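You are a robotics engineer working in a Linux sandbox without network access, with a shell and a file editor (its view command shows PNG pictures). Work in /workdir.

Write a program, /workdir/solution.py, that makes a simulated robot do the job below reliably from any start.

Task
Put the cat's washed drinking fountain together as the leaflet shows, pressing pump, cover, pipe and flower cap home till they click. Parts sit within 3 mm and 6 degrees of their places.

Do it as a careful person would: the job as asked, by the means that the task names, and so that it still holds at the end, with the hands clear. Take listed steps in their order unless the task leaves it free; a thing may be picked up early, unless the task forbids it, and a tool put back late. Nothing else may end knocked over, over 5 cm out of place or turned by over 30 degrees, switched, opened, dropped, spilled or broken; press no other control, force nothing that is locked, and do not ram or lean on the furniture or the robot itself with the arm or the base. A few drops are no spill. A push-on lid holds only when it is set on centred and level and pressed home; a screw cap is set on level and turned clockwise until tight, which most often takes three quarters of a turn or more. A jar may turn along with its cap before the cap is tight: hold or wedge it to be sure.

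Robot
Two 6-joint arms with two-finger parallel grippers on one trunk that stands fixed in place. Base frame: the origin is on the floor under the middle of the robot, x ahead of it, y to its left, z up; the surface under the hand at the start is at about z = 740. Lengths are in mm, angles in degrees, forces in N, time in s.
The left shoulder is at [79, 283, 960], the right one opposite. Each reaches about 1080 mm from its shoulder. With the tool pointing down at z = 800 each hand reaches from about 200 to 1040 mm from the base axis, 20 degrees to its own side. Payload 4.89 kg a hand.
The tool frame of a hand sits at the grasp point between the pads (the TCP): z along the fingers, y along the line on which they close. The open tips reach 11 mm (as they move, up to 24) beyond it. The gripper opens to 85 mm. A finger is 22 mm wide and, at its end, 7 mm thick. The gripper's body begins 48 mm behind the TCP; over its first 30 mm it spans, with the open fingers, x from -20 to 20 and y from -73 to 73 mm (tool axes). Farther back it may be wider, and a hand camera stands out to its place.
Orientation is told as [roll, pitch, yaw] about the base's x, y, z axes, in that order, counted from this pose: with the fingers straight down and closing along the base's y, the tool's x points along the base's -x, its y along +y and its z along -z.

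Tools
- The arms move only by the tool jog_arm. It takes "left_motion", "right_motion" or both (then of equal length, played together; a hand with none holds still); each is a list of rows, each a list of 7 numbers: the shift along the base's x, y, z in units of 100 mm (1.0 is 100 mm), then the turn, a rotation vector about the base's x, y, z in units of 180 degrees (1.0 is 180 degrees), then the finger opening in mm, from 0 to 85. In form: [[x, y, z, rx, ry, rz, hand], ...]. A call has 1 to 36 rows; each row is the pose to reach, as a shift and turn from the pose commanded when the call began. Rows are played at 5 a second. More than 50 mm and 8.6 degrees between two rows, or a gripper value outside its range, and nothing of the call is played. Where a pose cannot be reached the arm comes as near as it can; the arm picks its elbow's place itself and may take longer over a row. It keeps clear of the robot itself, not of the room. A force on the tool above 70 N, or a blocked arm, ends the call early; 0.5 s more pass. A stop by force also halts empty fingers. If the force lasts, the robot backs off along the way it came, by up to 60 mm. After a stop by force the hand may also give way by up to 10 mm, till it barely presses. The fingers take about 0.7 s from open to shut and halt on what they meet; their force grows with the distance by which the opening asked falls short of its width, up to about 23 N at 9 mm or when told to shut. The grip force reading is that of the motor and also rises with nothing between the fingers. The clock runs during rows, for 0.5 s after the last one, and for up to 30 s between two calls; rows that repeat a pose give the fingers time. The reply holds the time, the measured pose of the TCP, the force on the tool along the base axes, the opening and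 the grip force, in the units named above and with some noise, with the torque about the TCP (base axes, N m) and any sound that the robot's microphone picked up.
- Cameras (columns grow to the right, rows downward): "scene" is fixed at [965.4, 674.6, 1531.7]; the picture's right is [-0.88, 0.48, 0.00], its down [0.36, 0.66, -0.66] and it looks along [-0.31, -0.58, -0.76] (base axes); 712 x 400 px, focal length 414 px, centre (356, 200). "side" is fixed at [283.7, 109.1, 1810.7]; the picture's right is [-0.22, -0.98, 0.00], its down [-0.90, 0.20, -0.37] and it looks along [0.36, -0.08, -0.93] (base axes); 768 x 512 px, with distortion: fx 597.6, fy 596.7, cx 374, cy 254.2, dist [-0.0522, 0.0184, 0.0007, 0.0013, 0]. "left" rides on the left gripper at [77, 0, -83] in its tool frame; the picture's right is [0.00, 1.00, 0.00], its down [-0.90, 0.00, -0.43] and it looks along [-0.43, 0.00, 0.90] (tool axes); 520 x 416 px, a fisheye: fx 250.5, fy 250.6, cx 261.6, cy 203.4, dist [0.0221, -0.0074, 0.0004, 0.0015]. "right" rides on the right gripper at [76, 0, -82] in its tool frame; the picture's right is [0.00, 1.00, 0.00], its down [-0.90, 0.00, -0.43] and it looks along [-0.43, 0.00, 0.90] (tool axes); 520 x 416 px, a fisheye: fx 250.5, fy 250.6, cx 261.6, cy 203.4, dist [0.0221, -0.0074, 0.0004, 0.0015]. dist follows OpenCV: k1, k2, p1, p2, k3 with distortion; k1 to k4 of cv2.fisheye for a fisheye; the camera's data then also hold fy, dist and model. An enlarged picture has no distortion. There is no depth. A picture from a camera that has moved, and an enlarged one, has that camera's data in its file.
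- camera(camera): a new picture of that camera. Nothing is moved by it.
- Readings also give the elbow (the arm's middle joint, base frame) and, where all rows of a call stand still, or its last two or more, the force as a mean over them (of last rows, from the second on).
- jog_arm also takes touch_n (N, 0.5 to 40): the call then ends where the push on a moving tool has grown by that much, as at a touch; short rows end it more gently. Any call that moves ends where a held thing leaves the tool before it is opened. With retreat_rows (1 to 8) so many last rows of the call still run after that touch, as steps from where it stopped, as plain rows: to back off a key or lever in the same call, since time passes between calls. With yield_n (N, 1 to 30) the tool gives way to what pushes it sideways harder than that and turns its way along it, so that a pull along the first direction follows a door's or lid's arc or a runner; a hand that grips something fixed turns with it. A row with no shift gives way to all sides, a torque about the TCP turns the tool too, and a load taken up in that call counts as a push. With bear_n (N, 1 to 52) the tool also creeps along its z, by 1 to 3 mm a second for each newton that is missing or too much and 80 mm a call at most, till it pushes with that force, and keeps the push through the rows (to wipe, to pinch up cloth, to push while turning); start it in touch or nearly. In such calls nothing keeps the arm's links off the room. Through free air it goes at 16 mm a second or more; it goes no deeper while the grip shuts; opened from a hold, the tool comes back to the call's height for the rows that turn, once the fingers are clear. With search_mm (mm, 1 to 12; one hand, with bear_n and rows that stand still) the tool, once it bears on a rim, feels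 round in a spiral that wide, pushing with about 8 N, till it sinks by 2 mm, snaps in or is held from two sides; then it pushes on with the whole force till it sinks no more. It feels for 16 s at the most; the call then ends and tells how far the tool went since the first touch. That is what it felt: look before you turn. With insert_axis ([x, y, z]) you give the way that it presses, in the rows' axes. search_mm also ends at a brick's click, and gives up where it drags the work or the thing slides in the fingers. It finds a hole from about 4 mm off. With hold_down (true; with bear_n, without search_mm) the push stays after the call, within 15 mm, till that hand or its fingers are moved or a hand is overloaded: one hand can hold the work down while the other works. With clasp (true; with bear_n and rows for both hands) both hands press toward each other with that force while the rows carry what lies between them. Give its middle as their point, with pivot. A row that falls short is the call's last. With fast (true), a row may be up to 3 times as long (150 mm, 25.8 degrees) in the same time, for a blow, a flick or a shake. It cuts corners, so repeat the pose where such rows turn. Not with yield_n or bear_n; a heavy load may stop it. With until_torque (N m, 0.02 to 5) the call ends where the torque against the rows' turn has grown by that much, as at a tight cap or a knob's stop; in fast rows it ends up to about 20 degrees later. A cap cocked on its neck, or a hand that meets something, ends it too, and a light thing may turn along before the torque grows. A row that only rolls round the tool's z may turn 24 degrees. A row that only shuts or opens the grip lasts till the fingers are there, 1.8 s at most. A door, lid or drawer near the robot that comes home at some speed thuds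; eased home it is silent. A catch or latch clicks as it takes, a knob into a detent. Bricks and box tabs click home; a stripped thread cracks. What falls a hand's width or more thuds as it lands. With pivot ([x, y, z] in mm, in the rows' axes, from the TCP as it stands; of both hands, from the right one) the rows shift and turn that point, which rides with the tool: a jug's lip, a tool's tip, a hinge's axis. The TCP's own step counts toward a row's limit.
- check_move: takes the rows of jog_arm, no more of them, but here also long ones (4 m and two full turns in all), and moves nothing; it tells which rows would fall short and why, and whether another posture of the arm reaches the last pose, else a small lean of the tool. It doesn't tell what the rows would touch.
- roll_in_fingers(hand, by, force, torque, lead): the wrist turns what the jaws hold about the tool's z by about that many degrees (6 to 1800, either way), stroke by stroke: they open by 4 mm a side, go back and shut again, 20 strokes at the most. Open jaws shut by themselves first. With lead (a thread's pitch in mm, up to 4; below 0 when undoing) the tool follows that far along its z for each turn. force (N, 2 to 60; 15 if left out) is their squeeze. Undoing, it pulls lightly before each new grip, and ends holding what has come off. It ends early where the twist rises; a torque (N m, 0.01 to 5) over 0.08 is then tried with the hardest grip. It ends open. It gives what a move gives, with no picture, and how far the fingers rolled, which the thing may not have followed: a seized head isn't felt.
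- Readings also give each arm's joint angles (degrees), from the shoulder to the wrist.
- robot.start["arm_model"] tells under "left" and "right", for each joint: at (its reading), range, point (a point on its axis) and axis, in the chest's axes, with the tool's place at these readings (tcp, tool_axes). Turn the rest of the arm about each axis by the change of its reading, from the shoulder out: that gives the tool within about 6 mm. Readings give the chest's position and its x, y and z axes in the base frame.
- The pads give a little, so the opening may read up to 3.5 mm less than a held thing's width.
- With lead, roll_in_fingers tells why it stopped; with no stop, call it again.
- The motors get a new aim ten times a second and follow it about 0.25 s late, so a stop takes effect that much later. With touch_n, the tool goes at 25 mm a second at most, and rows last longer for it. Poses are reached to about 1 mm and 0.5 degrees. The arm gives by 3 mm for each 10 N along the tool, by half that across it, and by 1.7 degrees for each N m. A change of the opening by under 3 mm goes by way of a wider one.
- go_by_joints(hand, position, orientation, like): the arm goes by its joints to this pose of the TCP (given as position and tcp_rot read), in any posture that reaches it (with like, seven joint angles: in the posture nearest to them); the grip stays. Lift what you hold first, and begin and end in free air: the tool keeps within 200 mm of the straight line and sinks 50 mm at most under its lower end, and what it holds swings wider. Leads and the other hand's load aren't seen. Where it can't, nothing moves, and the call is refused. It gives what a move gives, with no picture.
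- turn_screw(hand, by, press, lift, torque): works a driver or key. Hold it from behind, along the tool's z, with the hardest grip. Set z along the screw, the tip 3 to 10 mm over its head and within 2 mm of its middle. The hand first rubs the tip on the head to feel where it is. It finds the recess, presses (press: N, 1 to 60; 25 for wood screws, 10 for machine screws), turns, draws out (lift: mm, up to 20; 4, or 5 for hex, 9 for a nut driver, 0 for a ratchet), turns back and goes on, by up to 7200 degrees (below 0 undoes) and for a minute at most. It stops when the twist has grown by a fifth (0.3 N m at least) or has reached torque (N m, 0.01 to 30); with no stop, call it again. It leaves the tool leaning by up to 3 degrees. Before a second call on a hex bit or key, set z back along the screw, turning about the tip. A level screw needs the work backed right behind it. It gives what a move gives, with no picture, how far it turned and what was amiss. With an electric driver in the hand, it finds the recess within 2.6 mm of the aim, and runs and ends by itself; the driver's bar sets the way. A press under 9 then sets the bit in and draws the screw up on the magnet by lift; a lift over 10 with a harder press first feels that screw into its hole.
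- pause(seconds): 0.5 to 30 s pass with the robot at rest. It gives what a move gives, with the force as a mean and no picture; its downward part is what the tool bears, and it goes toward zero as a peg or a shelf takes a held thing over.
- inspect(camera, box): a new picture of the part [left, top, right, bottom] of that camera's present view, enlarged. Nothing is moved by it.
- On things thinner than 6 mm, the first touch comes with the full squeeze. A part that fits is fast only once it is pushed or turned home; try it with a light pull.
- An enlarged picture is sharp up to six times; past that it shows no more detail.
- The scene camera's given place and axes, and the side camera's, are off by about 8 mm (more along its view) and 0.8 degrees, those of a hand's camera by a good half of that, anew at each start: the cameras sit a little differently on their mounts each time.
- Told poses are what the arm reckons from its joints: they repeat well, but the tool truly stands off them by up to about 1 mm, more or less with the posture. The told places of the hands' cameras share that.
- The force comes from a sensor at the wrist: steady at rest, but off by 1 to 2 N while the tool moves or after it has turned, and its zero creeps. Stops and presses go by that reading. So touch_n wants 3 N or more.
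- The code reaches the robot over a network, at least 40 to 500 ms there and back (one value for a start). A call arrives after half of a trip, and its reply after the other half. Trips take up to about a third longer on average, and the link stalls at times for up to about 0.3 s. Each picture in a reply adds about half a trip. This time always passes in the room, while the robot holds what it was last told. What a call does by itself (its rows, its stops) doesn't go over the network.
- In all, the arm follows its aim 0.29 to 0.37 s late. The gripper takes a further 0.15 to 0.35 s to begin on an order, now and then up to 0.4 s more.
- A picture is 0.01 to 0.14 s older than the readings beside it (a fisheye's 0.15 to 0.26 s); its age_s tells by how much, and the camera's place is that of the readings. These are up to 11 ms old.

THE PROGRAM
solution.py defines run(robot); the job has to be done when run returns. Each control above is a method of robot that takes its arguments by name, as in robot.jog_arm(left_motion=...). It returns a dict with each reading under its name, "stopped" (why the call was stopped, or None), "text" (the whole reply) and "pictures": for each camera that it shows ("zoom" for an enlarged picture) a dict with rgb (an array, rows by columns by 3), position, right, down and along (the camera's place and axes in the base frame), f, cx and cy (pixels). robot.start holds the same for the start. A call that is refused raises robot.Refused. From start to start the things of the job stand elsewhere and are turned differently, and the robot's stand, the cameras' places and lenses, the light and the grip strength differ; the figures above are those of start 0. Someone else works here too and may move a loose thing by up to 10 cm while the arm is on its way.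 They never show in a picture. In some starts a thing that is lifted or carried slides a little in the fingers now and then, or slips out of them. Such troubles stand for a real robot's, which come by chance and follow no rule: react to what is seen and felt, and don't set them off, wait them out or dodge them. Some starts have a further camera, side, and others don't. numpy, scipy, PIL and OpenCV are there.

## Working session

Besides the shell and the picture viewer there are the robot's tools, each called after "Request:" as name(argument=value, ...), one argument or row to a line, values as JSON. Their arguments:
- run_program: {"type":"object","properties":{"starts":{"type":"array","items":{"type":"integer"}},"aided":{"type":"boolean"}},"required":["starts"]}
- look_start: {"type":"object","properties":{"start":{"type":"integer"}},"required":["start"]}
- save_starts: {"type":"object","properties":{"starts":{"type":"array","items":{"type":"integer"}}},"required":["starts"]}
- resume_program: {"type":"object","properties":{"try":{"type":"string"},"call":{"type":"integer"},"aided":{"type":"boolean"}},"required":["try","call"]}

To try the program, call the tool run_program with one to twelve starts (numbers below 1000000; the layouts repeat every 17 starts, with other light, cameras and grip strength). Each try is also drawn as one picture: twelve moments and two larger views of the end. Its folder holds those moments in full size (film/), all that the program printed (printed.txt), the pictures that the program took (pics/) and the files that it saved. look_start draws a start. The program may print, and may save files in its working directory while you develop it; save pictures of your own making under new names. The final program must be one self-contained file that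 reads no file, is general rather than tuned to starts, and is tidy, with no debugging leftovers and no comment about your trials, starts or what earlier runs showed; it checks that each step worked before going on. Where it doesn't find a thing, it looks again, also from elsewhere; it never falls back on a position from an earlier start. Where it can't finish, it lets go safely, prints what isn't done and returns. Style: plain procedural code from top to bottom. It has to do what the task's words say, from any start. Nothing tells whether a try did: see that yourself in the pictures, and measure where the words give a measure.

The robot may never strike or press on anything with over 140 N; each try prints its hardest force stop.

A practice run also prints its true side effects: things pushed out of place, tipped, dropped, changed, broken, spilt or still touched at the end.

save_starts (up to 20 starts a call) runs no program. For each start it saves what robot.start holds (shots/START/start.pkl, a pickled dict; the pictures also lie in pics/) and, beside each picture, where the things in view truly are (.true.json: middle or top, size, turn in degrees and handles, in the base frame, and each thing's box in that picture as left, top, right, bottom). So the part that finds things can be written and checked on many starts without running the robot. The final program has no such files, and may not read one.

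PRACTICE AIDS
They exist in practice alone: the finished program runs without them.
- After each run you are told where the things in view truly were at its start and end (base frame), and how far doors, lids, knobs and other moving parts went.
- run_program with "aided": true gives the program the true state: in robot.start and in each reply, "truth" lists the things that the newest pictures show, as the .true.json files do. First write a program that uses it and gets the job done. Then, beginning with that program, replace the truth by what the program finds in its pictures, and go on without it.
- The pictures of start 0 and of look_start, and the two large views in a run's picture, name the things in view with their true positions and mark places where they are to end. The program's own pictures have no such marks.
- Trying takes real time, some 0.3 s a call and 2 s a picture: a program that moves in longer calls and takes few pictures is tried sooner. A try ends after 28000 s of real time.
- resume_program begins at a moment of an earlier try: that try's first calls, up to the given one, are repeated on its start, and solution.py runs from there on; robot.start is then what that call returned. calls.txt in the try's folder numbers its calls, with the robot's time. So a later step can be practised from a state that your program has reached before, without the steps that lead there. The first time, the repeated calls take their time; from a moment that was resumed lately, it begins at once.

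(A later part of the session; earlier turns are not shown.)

```bash
cd /workdir; cat src/4_find.py src/5_motion.py
```

```text
# ---------------------------------------------------------------- finding loose parts

RESTING = (5, 5, 2, 4, 4, 8)


def beyond_board(board, points):
    """How far points lie outside the board's ends and outside its long sides."""
    return abs(carry(inverse(board), points)[..., :2]) - BOARD_SIZE[:2] / 2


def ground_under(board, points):
    return board[2, 3] - BOARD_SIZE[2] * (beyond_board(board, points).max(-1) > 0)


def side_stances(kind):
    """The tilts at which a part can lie on its side or on its head."""
    edges = SHAPES[kind]["edges"]
    section = np.column_stack([np.hypot(edges[:, 0], edges[:, 1]), edges[:, 2]])
    hull = cv2.convexHull(np.vstack([section, section * [-1, 1]]).astype(np.float32))[:, 0]
    tilts = []
    for a, b in zip(hull, np.roll(hull, -1, 0)):
        tilt, foot = heading(b - a) % 360, ([0, SHAPES[kind]["height"] / 2] - a) @ unit(b - a)
        if 30 < tilt <= (100 if kind in REVERSIBLE else 180) and -1 < foot < np.linalg.norm(b - a) + 1 \
                and np.linalg.norm(b - a) > 0.3 * SHAPES[kind]["radius"]:
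            tilts += [tilt] * all(abs(tilt - other) > 8 for other in tilts)
    return tilts


def resting_poses(board, kind, point, fallen=False):
    """The ways in which a part may rest near a point: upright, aslant on the board's edge or fallen over."""
    part, beyond = SHAPES[kind], beyond_board(board, point)
    top, table = board[2, 3], board[2, 3] - BOARD_SIZE[2]
    levels = [top] * bool(beyond.max() < 14) + [table] * bool(beyond.max() > -6)
    stances = [(np.zeros(3), level) for level in levels]
    for axis in np.flatnonzero(abs(beyond - 6) < part["radius"] + 4):
        outward = board[:3, axis] * np.sign(carry(inverse(board), point)[axis])
        least = np.degrees(np.arcsin(BOARD_SIZE[2] / 2 / part["radius"]))
        stances += [(tilt * np.cross(UP, outward), table) for tilt in least * np.array([1, 1.4, 1.8, 2.3]) if tilt < 52]
    if fallen:
        stances += [(tilt * toward(way), level) for level in levels for tilt in side_stances(kind)
                    for way in range(0, 360, 15 if tilt < 170 else 360)]
    spins = max(1, round(np.radians(part["period"]) * part["radius"] / 4.5))
    poses = []
    for lean, level in stances:
        for spin in np.arange(spins) * part["period"] / spins:
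            axes = turn(lean) @ turn([0, 0, spin])
            foot = np.r_[point[:2] - axes[:2, 2] * part["height"] / 2, level - (part["edges"][:, :3] @ axes[2]).min()]
            poses.append(frame(foot, axes))
    return poses


def looks_like(view, kind, point):
    """Whether a coloured part's hue shows near a point."""
    if SHAPES[kind]["hue"] is None:
        return True
    least, greatest, vivid = SHAPES[kind]["hue"]
    steps = np.linspace(-1, 1, 31) * (SHAPES[kind]["radius"] + 8)
    hsv = cv2.cvtColor(from_above(view, point + grid(steps, steps, 0))[0] / 255, cv2.COLOR_RGB2HSV)
    return np.mean((hsv[..., 0] > least) & (hsv[..., 0] < greatest) & (hsv[..., 1] > vivid)) > 0.02


def covers(parts, view, point):
    """Whether one of the parts stands where the view shows a point."""
    for kind, pose in parts:
        hull = cv2.convexHull(pixels(view, carry(pose, SHAPES[kind]["edges"][:, :3])).astype(np.float32))
        if cv2.pointPolygonTest(hull, tuple(map(float, pixels(view, point))), False) > 0:
            return True
    return False


def busy_spots(board, views):
    """Points over the table round which edges run all ways, each with the view that shows it best."""
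    ends = BOARD_SIZE[:2] / 2 + 130
    points = carry(board, grid(np.arange(-ends[0], ends[0], 2.0), np.arange(-ends[1], ends[1] - 60, 2.0), 10))
    middles, energies = [], []
    for view in views:
        field, shrink = edges_at(view, 0.7, view["aim"])
        sigma = 8.0 / shrink / pixel_size(view, view["aim"])
        energy = cv2.GaussianBlur(abs(field), (0, 0), sigma) - abs(blurred(field, sigma))
        seen = ndimage.binary_erosion(in_sight(view, points), iterations=4)
        energies.append(sample(energy, pixels(view, points) / shrink) * seen)
        middles.append(ndimage.distance_transform_edt(seen))
    spots = []
    for view, energy, middle in zip(views, energies, middles):
        peaks = (energy == ndimage.maximum_filter(energy, 15)) & (energy > 0.065)
        spots += [(view, point) for point in points[peaks & (middle > 0.75 * np.max(middles, 0))]]
    return spots


def find_parts(board, views, wanted, known):
    """Looks in the views for the wanted kinds (one entry for each piece), away from the known parts."""
    found, missing, spots = [], list(wanted), busy_spots(board, views)
    for kinds, fallen in ((("tray", "lid"), False), (SHAPES, False), (SHAPES, True)):
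        spots = [(view, point) for view, point in spots if not covers(known + found, view, point)]
        fits = []
        for kind in set(kinds) & set(missing):
            rough = []
            for view, point in spots:
                if looks_like(view, kind, point):
                    guesses = resting_poses(board, kind, along_sight(view, kind, point), fallen)
                    rough += [(*fit, view) for fit in search(view, kind, guesses, min(14 + 0.6 * span_of(kind), 36))[:2]]
            for _, pose, view in sorted(rough, key=lambda fit: -fit[0])[:4 + 4 * missing.count(kind)]:
                fits.append((*snap(view, kind, pose, RESTING), kind, view))
                note('cand', kind, fallen, round(_, 2), round(fits[-1][0], 2), middle_of(kind, pose).round())  #DBG
        for score, pose, kind, view in sorted(fits, key=lambda fit: -fit[0]):
            if kind in missing and score > 0.36 and not overlaps(known + found, kind, pose):
                found.append((kind, pose))
                missing.remove(kind)
                note('found', kind, round(score, 2), middle_of(kind, pose).round(), round(tilt_of(pose)))  #DBG
    return found


def along_sight(view, kind, point):
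    """The point on the same line of sight at the height where a standing part shows most edges."""
    sight = point - view["camera"][:3, 3]
    return point + sight / sight[2] * (0.75 * SHAPES[kind]["height"] - 10)


def overlaps(parts, kind, pose):
    return any(np.linalg.norm((middle_of(kind, pose) - middle_of(other, place))[:2])
               < max(SHAPES[kind]["radius"], SHAPES[other]["radius"]) for other, place in parts)

# ---------------------------------------------------------------- the arms

STEP = 1.2  # The shortest step that the joints follow without sticking.


def new_arm(start, hand):
    """An arm's dimensions from its model, and the place of its camera."""
    model = start["arm_model"][hand]
    point, across = np.array(model["point"]), np.array(model["axis"][1])
    base = np.array(start["chest position"]) + point[0] @ np.array(start["chest axes"])
    return {"base": base,
            "offset": (point[5] - point[0]) @ across,
            "upper": np.linalg.norm(np.cross(point[3] - point[1], across)),
            "fore": np.linalg.norm(np.cross(point[4] - point[3], across)),
            "wrist": abs((point[6] - point[5]) @ model["axis"][5]),
            "hand": (model["tcp"] - point[5]) @ model["tool_axes"][2],
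            "rest": frame([base[0] + 370, 1.15 * base[1], TABLE_Z + 390], tool_axes(0)),
            "lens": start["pictures"][hand],
            "mount": inverse(read_tool(start, hand)) @ told_camera(start["pictures"][hand]),
            "correction": np.eye(4), "aim": read_tool(start, hand), "opening": 85.0}


def read_tool(reply, hand):
    axes = Rotation.from_euler("xyz", reply[hand + "_tcp_rot"], degrees=True).as_matrix()
    return frame(reply[hand + "_position"], axes @ DOWN_AXES)


def tool_of(job, hand):
    return read_tool(job["reply"], hand)


def posture(arm, tool):
    """The arm's heading, its wrist's roll, its stretch (1 is straight) and its wrist's three corners."""
    centre = tool[:3, 3] - arm["hand"] * tool[:3, 2]
    out = centre - arm["base"]
    azimuth = heading(out) - np.degrees(np.arcsin(np.clip(arm["offset"] / np.hypot(out[0], out[1]), -1, 1)))
    across = toward(azimuth + 90)
    link = unit(np.cross(tool[:3, 2], across))
    roll = np.degrees(np.arctan2(link @ tool[:3, 1], -link @ tool[:3, 0]))
    bend = centre - arm["wrist"] * link
    first = bend - arm["offset"] * across
    stretch = np.linalg.norm(first - arm["base"]) / (arm["upper"] + arm["fore"])
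    return azimuth, roll, stretch, np.array([centre, bend, first])


def reaches(arm, tool):
    azimuth, roll, stretch, _ = posture(arm, tool)
    return abs(roll) < 160 and 0.24 < stretch < 0.985 and abs(tool[:3, 2] @ toward(azimuth + 90)) < 0.9


def path_between(arm, start, end, pace):
    """Poses on a straight line, gentle at both ends, turning the way that the wrist's range allows."""
    yaws, leans = [], []
    for pose in (start, end):
        (yaw, lean), (azimuth, roll, _, _) = yaw_and_lean(pose), posture(arm, pose)
        yaws.append(azimuth - roll + wrap(yaw - azimuth + roll))
        leans.append(lean)
    degrees = abs(yaws[1] - yaws[0]) + np.linalg.norm(leans[1] - leans[0])
    rows = int(max(np.linalg.norm(end[:3, 3] - start[:3, 3]) / pace, degrees / 8.4)) + 1
    shares = np.r_[np.arange(rows) + 0.5, rows] / rows
    return [frame(start[:3, 3] + (end[:3, 3] - start[:3, 3]) * s,
                  tool_axes(yaws[0] + (yaws[1] - yaws[0]) * s, leans[0] + (leans[1] - leans[0]) * s)) for s in shares]


def apart(a, b):
    """How far apart two poses are; a degree counts as 2 mm."""
    return max(np.linalg.norm(a[:3, 3] - b[:3, 3]), 2 * np.linalg.norm(turn_vector(a[:3, :3] @ b[:3, :3].T)))


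def listen(job):
    """Keeps track of the joints that are fast. Where one pops, it is the weakest."""
    for sound in re.findall("snap|pop", job["reply"].get("heard") or ""):
        if sound == "snap":
            job["clicked"].add(job["pushed"])
        else:
            job["clicked"].discard(next((kind for kind in WEAKEST_FIRST if kind in job["clicked"]), None))


def jog(job, hand, poses, **limits):
    """Plays poses as the rows of one call, and keeps track of the pose that is commanded."""
    arm = job["arms"][hand]
    start, end = arm["aim"], poses[-1]
    rows = [[float(v) for v in (*(pose[:3, 3] - start[:3, 3]) / 100,
                                *turn_vector(pose[:3, :3] @ start[:3, :3].T) / 180, arm["opening"])] for pose in poses]
    job["reply"] = job["robot"].jog_arm(**{hand + "_motion": rows}, **limits)
    listen(job)
    here = tool_of(job, hand)
    trust = 1.0 if job["reply"]["stopped"] or apart(here, end) > 10 else 0.3 * (apart(start, end) > 25)
    arm["aim"] = frame(end[:3, 3] + trust * (here[:3, 3] - end[:3, 3]),
                       turn(trust * turn_vector(here[:3, :3] @ end[:3, :3].T)) @ end[:3, :3])
    return job["reply"]


def move(job, hand, *stops, pace=47):
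    """Takes the hand through free air from stop to stop."""
    arm, ahead, shortfalls = job["arms"][hand], list(stops), 0
    while ahead:
        here = arm["aim"]
        legs = [path_between(arm, a, b, pace) for a, b in zip([here] + ahead, ahead)]
        poses = [pose for leg in legs for pose in leg] + [ahead[-1]]
        count = min(len(poses), 36)
        turns = [np.linalg.norm(turn_vector(pose[:3, :3] @ here[:3, :3].T)) for pose in poses[:count]]
        count = next((i for i, degrees in enumerate(turns) if degrees > 170), count)
        if jog(job, hand, poses[:count])["stopped"]:
            raise RuntimeError(f"the {hand} arm was stopped: {job['reply']['stopped']}")
        done = int((np.cumsum([len(leg) for leg in legs]) <= count).sum())
        if apart(tool_of(job, hand), poses[count - 1]) > 5:
            done, shortfalls = min(done, len(ahead) - 1), shortfalls + 1
        if shortfalls > 1:
            raise RuntimeError(f"the {hand} arm fell short of its pose")
        ahead = ahead[done:]


def set_fingers(job, hand, opening, rows=3):
    job["arms"][hand]["opening"] = float(np.clip(opening, 0, 85))
    return jog(job, hand, [job["arms"][hand]["aim"]] * rows)[hand + "_gripper_width"]


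def hand_view(job, hand, picture):
    arm, told = job["arms"][hand], told_camera(picture)
    return new_view(picture, told @ arm["correction"], told @ inverse(arm["mount"]),
                    job["reply"][hand + "_gripper_width"])


def look_wide(job, hand):
    return hand_view(job, hand, job["robot"].camera(camera=hand)["pictures"][hand])


def look_at(job, hand, point, radius):
    """An enlarged picture of a ball round a point, from where the hand is."""
    arm = job["arms"][hand]
    local = carry(inverse(tool_of(job, hand) @ arm["mount"] @ arm["correction"]), point)
    size = np.array(arm["lens"]["rgb"].shape[1::-1])
    centre = np.clip(lens_pixels(arm["lens"], local), 45, size - 45)
    half = max(arm["lens"]["f"] * np.arcsin(min(radius / np.linalg.norm(local), 0.75)), 38)
    box = np.r_[np.maximum(centre - half, 0), np.minimum(centre + half, size)]
    reply = job["robot"].inspect(camera=hand, box=[int(v) for v in box])
    return dict(hand_view(job, hand, reply["pictures"]["zoom"]), aim=point)


def vantage(arm, point, distance, yaw=0.0, pitch=0.0, roll=0.0):
    """A tool pose whose camera looks at a point, leaning as far as the arm's reach demands."""
    azimuth = posture(arm, frame(point, DOWN_AXES))[0]
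    aim = carry(arm["mount"], [0, -0.15 * distance, distance])
    for extra in sorted(range(-50, 30, 5), key=abs):
        axes = turn((pitch + extra) * toward(azimuth + 90)) @ tool_axes(azimuth + yaw, roll * toward(azimuth))
        pose = frame(point - axes @ aim, axes)
        if reaches(arm, pose) and posture(arm, pose)[2] < 0.97:
            return pose
    raise RuntimeError("a place to look from is out of reach")


def raised(tool):
    return shifted(tool, max(TRAVEL_Z - tool[2, 3], 0) * UP)


def park(job, hand):
    here, rest = tool_of(job, hand), job["arms"][hand]["rest"]
    if np.linalg.norm(here[:3, 3] - rest[:3, 3]) > 20:
        move(job, hand, raised(here), rest)


def travel(job, hand, *stops):
    """Parks the other hand, and goes up and over everything to the stops."""
    park(job, HANDS[hand == "left"])
    job["hand"] = hand
    here = tool_of(job, hand)
    ends = [raised(pose) for pose in (here, stops[0]) if pose[2, 3] < TRAVEL_Z - 5]
    move(job, hand, *ends, *stops)


def settle(job, hand, goal):
    """Comes down onto a pose in short hops, since the joints stick at smaller steps, till it is met."""
    aside = 4 * toward(posture(job["arms"][hand], goal)[0] + 90)
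    aim = goal
    for _ in range(3):
        over = shifted(aim, 9 * UP + aside)
        path = path_between(job["arms"][hand], job["arms"][hand]["aim"], over, 20)
        jog(job, hand, path + [over, shifted(aim, 3 * UP), aim, aim])
        miss = (goal[:3, 3] - tool_of(job, hand)[:3, 3]) * [1, 1, 0]
        note('settle', miss, turn_vector(goal[:3, :3] @ tool_of(job, hand)[:3, :3].T))  #DBG
        if np.linalg.norm(miss) < 0.4:
            break
        aim = shifted(job["arms"][hand]["aim"], 0.9 * miss)


def feel_along(job, hand, way, distance, pace, force):
    """Goes that far along a way at a steady pace (mm a row); tells whether it met something."""
    start, rows = job["arms"][hand]["aim"], int(np.clip(distance / pace + 1, 1, 34))
    shares = np.r_[np.arange(rows) + 0.5, rows, rows] / rows
    return bool(jog(job, hand, [shifted(start, way * distance * s) for s in shares], touch_n=force)["stopped"])


def ease_down(job, hand, depth, force, side_force, way=-UP):
    """Goes down in short steps, each felt at rest, and steps back from a side force.

    It ends at that depth, at a sound or at that force, and gives the depth that it reached.
    """
    arm, steps, done = job["arms"][hand], round(depth / STEP), 0
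    zero, aside = np.array(jog(job, hand, [arm["aim"]] * 3)[hand + "_force"]), np.zeros(3)
    trace_ = []  #DBG
    for _ in range(steps + 18):
        onward = 1 if np.linalg.norm(aside) < side_force else -1
        if done + onward > steps:
            break
        giving = np.clip((0.12 if onward > 0 else 0.27) * aside, -0.6, 0.6)
        reply = jog(job, hand, [shifted(arm["aim"], onward * depth / steps * way + giving)] * 3)
        push = reply[hand + "_force"] - zero
        done, aside = done + onward, push * [1, 1, 0]
        trace_.append('%d:%.1f/%.1f/%.1f@%.1f' % (done, *push @ turn([0, 0, posture(arm, arm['aim'])[0]]), reply[hand + '_position'][2] % 100))  #DBG
        if reply.get("heard") or reply["stopped"] or push[2] > force:
            break
    note('ease', job['pushed'], *trace_, job['reply'].get('heard') or '')  #DBG
    return depth * done / steps
```

```bash
cd /workdir; cat src/6_plan.py src/hooks.py tools/build.sh tools/exp.sh tools/core.py exp/e7.py
```

```text
# ---------------------------------------------------------------- choosing a grip

# Width where it is held; heights over its foot of the fingertips and of the top of the wall that they hold.
GRIPS = {"motor": (39.9, 8, 22), "impeller": (21.9, 17.5, 24), "cover": (39.7, 3, 15), "sleeve": (58.7, 10, 29),
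         "pipe": (18, 52, 83), "tray": (27.9, 10, 18.2), "pod": (45.8, 6.5, 14.2), "lid": (29.9, 11, 25),
         "collar": (26, 4, 14), "ring": (26, 4, 14), "cap": (25.9, 2.5, 11)}
NO_POINTS = np.zeros((0, 3))
CAMERA_BOXES = np.array([[(0, -14, -135), (62, 14, -88)], [(56, -21, -122), (102, 21, -70)]])


def built(job, kind):
    return next((pose for name, pose in job["built"] if name == kind), None)


def all_but(job, *poses):
    """All things on the table but those at the given poses."""
    return [(kind, pose) for kind, pose in job["built"] + job["loose"] + job["pegs"]
            if not any(pose is other for other in poses)]


def tip_on_axis(height, yaw, pitch, aside, opening):
    """The tool in a part's frame, with a point of its tips' end on the part's axis; aside is toward the low corner."""
    axes = turn([0, 0, yaw]) @ turn([0, pitch, 0]) @ DOWN_AXES
    return frame(height * UP - axes @ [-np.sign(pitch) * aside, 0, tip_reach(opening)], axes)


def grip_pose(kind, yaw, pitch, aside):
    """The tool in a part's frame, pitched about the line on which the fingers close."""
    width, height, top = GRIPS[kind]
    rise = (11 - aside) * abs(np.sin(np.radians(pitch)))
    return tip_on_axis(min(height + rise, top - 4), yaw, pitch, aside, width)


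def skin_of(parts, near):
    """Points all over those of the parts that are near a point."""
    points = np.vstack([carry(pose, SHAPES[kind]["skin"]) for kind, pose in parts] + [NO_POINTS])
    return points[np.linalg.norm(points - near, axis=1) < 190]


def gap_to(points, tool, boxes):
    """The least gap, up to 8 mm, between points and the hand on its way in along its own axis."""
    local, gap = carry(inverse(tool), points).T, 8.0
    for low, high in boxes:
        x, y, z = local[:, local[2] < high[2] + gap]
        beyond = np.array([np.maximum(low[0] - x, x - high[0]), np.maximum(low[1] - y, y - high[1]), z - high[2]])
        gap = np.sqrt(np.square(beyond.clip(0)).sum(0).min(initial=gap ** 2))
    return gap


def crowding(job, hand, tool, openings, own, others):
    """A cost for how near the hand comes to the part it takes, other parts, the ground, leaflet and robot."""
    board = job["board"]
    boxes = np.concatenate([hand_boxes(opening) for opening in openings] + [CAMERA_BOXES])
    corners = carry(tool, np.concatenate([np.where(pick, boxes[:, 0], boxes[:, 1]) for pick in np.ndindex(2, 2, 2)]))
    wrist = posture(job["arms"][hand], tool)[3]
    outer = np.vstack([corners, wrist - 55 * UP + 30 * board[:3, 1], wrist + 60 * board[:3, 1]])
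    behind = carry(inverse(board), outer)
    leaflet = 160 + 0.35 * behind[:, 2] - behind[:, 1]
    leaflet = np.maximum(leaflet + max(carry(inverse(board), tool[:3, 3])[1] - 115, 0), behind[:, 2] - 275).min()
    robot = np.maximum(outer[:, 0] - 175, outer[:, 2] - TABLE_Z - 100).min()
    ground = min((outer[:, 2] - ground_under(board, outer)).min(), gap_to(job["rim"], tool, boxes))
    if min(leaflet, robot) < 0 or ground < 1.2 or gap_to(own, tool, hand_boxes(openings[0])) < 0.7:
        return np.inf
    gap = gap_to(others, tool, boxes)
    return 3 * max(7 - gap, 0) + 2 * max(2.5 - ground, 0) + 0.2 * max(25 - leaflet, 0) if gap >= 1 else np.inf


def strain(arm, *tools):
    """A cost for poses near the ends of an arm's reach."""
    if not all(reaches(arm, tool) for tool in tools):
        return np.inf
    _, rolls, stretches, _ = zip(*(posture(arm, tool) for tool in tools))
    return 200 * max(max(stretches) - 0.94, 0) + 100 * max(0.3 - min(stretches), 0) + 0.02 * max(np.abs(rolls))


def hover_over(grasp):
    back = -grasp[:3, 2]
    return shifted(grasp, back * np.clip((TRAVEL_Z - grasp[2, 3]) / back[2], 60, 190))


def best_setting(job, hand, kind, grip, seats, roll, others):
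    """The cheapest way to set a gripped part on one of the seats: cost, tool pose and seat."""
    arm, width = job["arms"][hand], GRIPS[kind][0]
    tools = [seat @ grip for seat in seats]
    costs = [strain(arm, tool, raised(tool)) + 0.02 * abs(posture(arm, tool)[1] - roll) for tool in tools]
    options = [(np.inf, None, None)]
    for i in np.argsort(costs):
        if costs[i] == np.inf or len(options) > 4:
            break
        cost = costs[i] + crowding(job, hand, tools[i], (width + 9, width), NO_POINTS, others)
        options += [(cost, tools[i], seats[i])] * bool(cost < np.inf)
    return min(options, key=lambda option: option[0])


def grips_for(kind, pose, most_pitch):
    """Grips on a part as it rests, each with a cost, in the part's frame."""
    downhill = heading(pose[2, :3]) if tilt_of(pose) > 5 else 0
    grips = []
    for pitch in range(-most_pitch, most_pitch + 1, 8):
        usual = min(abs(pitch) / 3.5, 11)
        for aside in (usual, usual / 2, 0) if tilt_of(pose) > 30 and pitch else (usual,):
            grips += [(0.5 * abs(pitch), grip_pose(kind, downhill + yaw, pitch, aside)) for yaw in range(0, 360, 15)]
    if kind in REVERSIBLE:
        grips += [(cost, end_over_end(kind) @ grip) for cost, grip in grips]
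    return grips


def end_over_end(kind):
    return frame(SHAPES[kind]["height"] * UP, turn([180, 0, 0]))


def plan_grip(job, kind, pose, seats, most_pitch):
    """The hand, grasp and opening with which a part is best taken and brought to one of the seats, or None."""
    width, others = GRIPS[kind][0], all_but(job, pose)
    own, near = skin_of([(kind, pose)], pose[:3, 3]), skin_of(others, pose[:3, 3])
    round_seat = skin_of(others, seats[0][:3, 3])
    options = []
    for cost, grip in grips_for(kind, pose, most_pitch):
        grasp = pose @ grip
        lean = angle_between(-grasp[:3, 2], UP)
        for hand, arm in job["arms"].items() if lean < 62 else ():
            effort = 0.25 * lean + strain(arm, grasp, hover_over(grasp), raised(hover_over(grasp)), raised(grasp))
            options.append((cost + effort + 3 * (hand != job["hand"]), hand, grip))
    plans, best = [], np.inf
    for cost, hand, grip in sorted(options, key=lambda option: option[0]):
        if cost >= best or len(plans) > 14:
            break
        grasp = pose @ grip
        tight, play = min((14 - play + crowding(job, hand, grasp, (width + play, width), own, near), play)
                          for play in (14, 8))
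        if cost + tight < best:
            upright = end_over_end(kind) if grip[2, 2] > 0 else np.eye(4)
            roll = posture(job["arms"][hand], grasp)[1]
            total = cost + tight + best_setting(job, hand, kind, upright @ grip, seats, roll, round_seat)[0]
            plans += [{"cost": total, "hand": hand, "grasp": grasp, "opening": width + play, "seen": pose,
                       "pose": pose @ upright}] * bool(total < np.inf)
            best = min(best, total)
    return min(plans, key=lambda plan: plan["cost"], default=None)


def plan_press(job, kind):
    """The hand, tool pose and opening with which the fingertips come down on a built part.

    They come down shut, but on the cover they stand astride its nozzle, and lean away from the pipe.
    """
    pose, opening, height = built(job, kind), 0, SHAPES[kind]["height"]
    if kind == "cover":
        opening, height = 23, 15.9
    leaning = kind == "cover" and built(job, "pipe") is not None
    others = skin_of(all_but(job, pose), pose[:3, 3])
    options = []
    for hand, arm in job["arms"].items():
        for yaw in range(0, 360, 15):
            for pitch in (28, -28, 33, -33) if leaning else (0,):
                tool = frame(pose[:3, 3]) @ tip_on_axis(height, yaw, pitch, 11, opening)
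                cost = strain(arm, tool, raised(tool)) + 3 * (hand != job["hand"])
                if cost < np.inf:
                    cost += crowding(job, hand, shifted(tool, 2 * UP), (opening,), NO_POINTS, others)
                options.append((cost, hand, tool))
    cost, hand, tool = min(options, key=lambda option: option[0])
    if cost == np.inf:
        raise RuntimeError(f"no finger gets at the {kind} to press it")
    return hand, tool, opening


def spun(place, step=15):
    return [place @ frame(axes=turn([0, 0, spin])) for spin in range(0, 360, step)]


def clear_spots(job, kind, others):
    """Up to three places on the board with room for a part, within easy reach."""
    x, y, _ = BOARD_SIZE / 2 - SHAPES[kind]["radius"] - 4
    points = carry(job["board"], grid(np.arange(-x, x, 8), np.arange(-y, y, 8), 0)).reshape(-1, 3)
    room = np.min([np.linalg.norm((points - middle_of(name, pose))[:, :2], axis=1)
                   - (span_of(name) if tilt_of(pose) > 10 else SHAPES[name]["radius"]) for name, pose in others], 0)
    room -= SHAPES[kind]["radius"]
    merit = np.minimum(room, 45) - 0.08 * np.linalg.norm(points - carry(job["board"], [60, -30, 0]), axis=1)
    spots = []
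    for i in np.argsort(-merit):
        if room[i] > 5 and len(spots) < 3 and all(np.linalg.norm(points[i] - spot) > 80 for spot in spots):
            spots.append(points[i])
    return [frame(spot, job["board"][:3, :3]) for spot in spots]


# ---------------------------------------------------------------- practice hooks (not in the final program)
import pickle, time, traceback, os, base64
np.set_printoptions(precision=2, suppress=True, linewidth=200)
_LOG = open('log.txt', 'w'); _STATE = {'t': 0, 'calls': 0, 'shots': [], 'truth': None}
_RESUME = None


def note(*a):
    if a[0] == 'cand': return
    print(f"[{_STATE['calls']} {_STATE['t']:.0f}s]", *[np.round(x, 2) if isinstance(x, float) else x for x in a], file=_LOG, flush=True)


def snapshot(view, items, text):
    im = view['picture']['rgb'][:, :, ::-1].copy()
    for kind, pose in items:
        for u in shown_edges(view, kind, pose, every=3)[1]:
            cv2.circle(im, (int((u[0] - .5) * 16), int((u[1] - .5) * 16)), 14, (0, 0, 255), -1, cv2.LINE_AA, 4)
    text = f"{_STATE['calls']} {text}"
    cv2.putText(im, text, (4, 26), 0, 0.9, (0, 0, 0), 5); cv2.putText(im, text, (4, 26), 0, 0.9, (0, 255, 255), 2)
    n = len(_STATE['shots']); _STATE['shots'].append(text)
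    cv2.imwrite(f"s{n:03d}_{text.split()[1]}.jpg", im, [1, 88])
    p = dict(view['picture']); p['rgb'] = cv2.imencode('.png', p['rgb'])[1]
    pickle.dump(({**{k: view.get(k) for k in ('camera', 'tool', 'opening', 'aim')}, 'picture': p}, items, text), open(f"s{n:03d}.pkl", 'wb'))


def checkpoint(job, name):
    keep = {k: v for k, v in job.items() if k not in ('robot', 'reply')}
    keep['arms'] = {h: {k: v for k, v in a.items() if k in ('correction', 'opening')} for h, a in job['arms'].items()}
    pickle.dump(keep, open(f"ck_{_STATE['calls']}_{name}.pkl", 'wb'))
    note('checkpoint', name)
    if _STATE['truth']:
        B = [t for t in _STATE['truth'] if 'bowl' in t['name']]
        for t in _STATE['truth']:
            if name in t['name'] or name == 'setback' or (name == 'survey' and 'bowl' in t['name']): note('  truth', t['name'], t['centre'], t['foot_top_z'], 'tilt', t['tilt'], 'yaw', t['yaw'], 'bowl', B and B[0]['centre'])


def restore(job):
    if _RESUME is None: return False
    keep = pickle.loads(base64.b64decode(_RESUME))
    for h, a in keep.pop('arms').items(): job['arms'][h].update(a)
    job.update(keep)
    return True


class _Spy:
    def __init__(self, robot):
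        self._r = robot; self.start = robot.start; self.Refused = robot.Refused
        if _RESUME: self.start = dict(robot.start, pictures={h: robot.camera(camera=h)['pictures'][h] for h in HANDS})
    def __getattr__(self, name):
        def call(**kw):
            _STATE['calls'] += 1
            r = getattr(self._r, name)(**kw)
            _STATE['t'] = r.get('time', _STATE['t'])
            if r.get('truth'): _STATE['truth'] = r['truth']
            extra = {k: v for k, v in kw.items() if not k.endswith('_motion')}
            odd = {k: v for k, v in r.items() if not k.startswith(('left', 'right', 'chest', 'stopped in')) and k not in ('time', 'text', 'pictures', 'truth', 'arm_model') and v}
            if odd.get('stopped'): odd['stopped'] = odd['stopped'][:70]
            if name != 'jog_arm' and odd: note('   ' + name, odd)
            if name == 'jog_arm' and odd:
                h = 'left' if 'left_motion' in kw else 'right'
                note('   jog', extra, 'F', r[h + '_force'], 'w', r[h + '_gripper_width'], 'z', r[h + '_position'][2], odd)
            return r
        return call


_run = run
def run(robot):
    t0 = time.process_time()
    try:
        _run(_Spy(robot))
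    except Exception:
        note(traceback.format_exc()); print(traceback.format_exc()[-120:])
    print('sim', _STATE['t'], 'cpu', round(time.process_time() - t0), 'calls', _STATE['calls'])
#!/bin/bash
# build.sh [final | path/to/checkpoint.pkl]
cd /workdir
if [ "$1" = final ]; then python tools/final.py; exit; fi
cat src/[1-9]_*.py src/hooks.py > solution.py
if [ -n "$1" ]; then echo "_RESUME = '$(base64 -w0 $1)'" >> solution.py; fi
python -c "import ast;ast.parse(open('/workdir/solution.py').read())"
#!/bin/bash
# exp.sh experiment.py checkpoint.pkl : library + a scratch run()
cd /workdir
cat src/[1-9]_*.py $1 src/hooks.py > solution.py
if [ -n "$2" ]; then echo "_RESUME = '$(base64 -w0 $2)'" >> solution.py; fi
python -c "import ast;ast.parse(open('/workdir/solution.py').read())"
import glob,sys,pickle,json,time
sys.path.insert(0,'/workdir/tools'); from mont import mont
for _f in sorted(glob.glob('/workdir/src/[1-9]_*.py')): exec(compile(open(_f).read(),_f,'exec'))
np.set_printoptions(precision=2,suppress=True,linewidth=170)
def overlay(view,items,sc=1,im=None,text=''):
    im=view['picture']['rgb'][:,:,::-1].copy()
    if sc!=1: im=cv2.resize(im,None,fx=sc,fy=sc,interpolation=cv2.INTER_CUBIC)
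    for kind,pose in items:
        for u in shown_edges(view,kind,pose,every=2)[1]: cv2.circle(im,(int((u[0]*sc-.5)*16),int((u[1]*sc-.5)*16)),12,(0,0,255),-1,cv2.LINE_AA,4)
    cv2.putText(im,text,(4,18),0,0.55,(0,0,0),3); cv2.putText(im,text,(4,18),0,0.55,(0,255,255),1)
    return im
NAMES={'pump motor':'motor','pump impeller':'impeller','pump cover':'cover','foam sleeve':'sleeve','riser pipe':'pipe','filter tray':'tray','carbon filter pod':'pod','fountain lid':'lid','leaf collar':'collar','petal ring':'ring','flower cap':'cap','fountain bowl':'bowl','fountain parts board':'board','cat fountain leaflet':'leaflet'}
def truth_of(s):
    T={}
    for g in glob.glob(f'/workdir/shots/{s%17}/pics/*.true.json'):
        for t in json.load(open(g))['things']: T[(t['name'],tuple(t['centre']))]=dict(t,kind=NAMES.get(t['name'],t['name']))
    return list(T.values())
VERB=[False]
def note(*a):
    if VERB[0] or a[0] not in ('cand',): print(*a)
def snapshot(*a): pass
def load_shot(f):
    v,items,text=pickle.load(open(f,'rb')); p=dict(v['picture']); p['rgb']=cv2.imdecode(p['rgb'],1)
    return dict(new_view(p,v['camera'],v['tool'],v['opening']),aim=v['aim']),items,text

def run(robot):
    job = {"robot": robot, "reply": robot.start, "arms": {hand: new_arm(robot.start, hand) for hand in HANDS}, 'clicked': set(), 'pushed': None}
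    restore(job); hand = 'left'; held, seat = job['x']
    a = job['arms'][hand]; az = posture(a, a['aim'])[0]; R = turn([0, 0, az])
    top = shifted(a['aim'], 40 * UP)
    move(job, hand, top)
    for sec, n in ((0.5, 12), (1, 10), (2, 8), (4, 8), (10, 5)):
        F = np.array([robot.pause(seconds=sec)['left_force'] for _ in range(n)])
        print('pause', sec, 'mean', F.mean(0), 'sd', F.std(0, ddof=1), 'diff', np.diff(F, axis=0).std(0) / 1.41)
    for rows in (3, 6, 12):
        F = np.array([jog(job, hand, [a['aim']] * rows)['left_force'] for _ in range(8)])
        print('rows', rows, 'mean', F.mean(0), 'sd', F.std(0, ddof=1))
    print(job['reply']['text'][:900], file=_LOG)
    for step in (1.2, 1.2, 1.2, 2.0, 2.0, 0.7):
        move(job, hand, shifted(top, 30 * UP)); move(job, hand, top); out = []
        a['aim'] = top
        for i in list(range(1, 9)) + list(range(7, 2, -1)):
            goal = shifted(top, -i * step * UP)
            jog(job, hand, [goal] * 2)
            r = robot.pause(seconds=2)
            e = (np.array(r['left_position']) - goal[:3, 3]) @ R
            out.append(np.r_[e, np.array(r['left_force']) @ R])
        out = np.array(out)
        note('step', step); note(out.T)
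```

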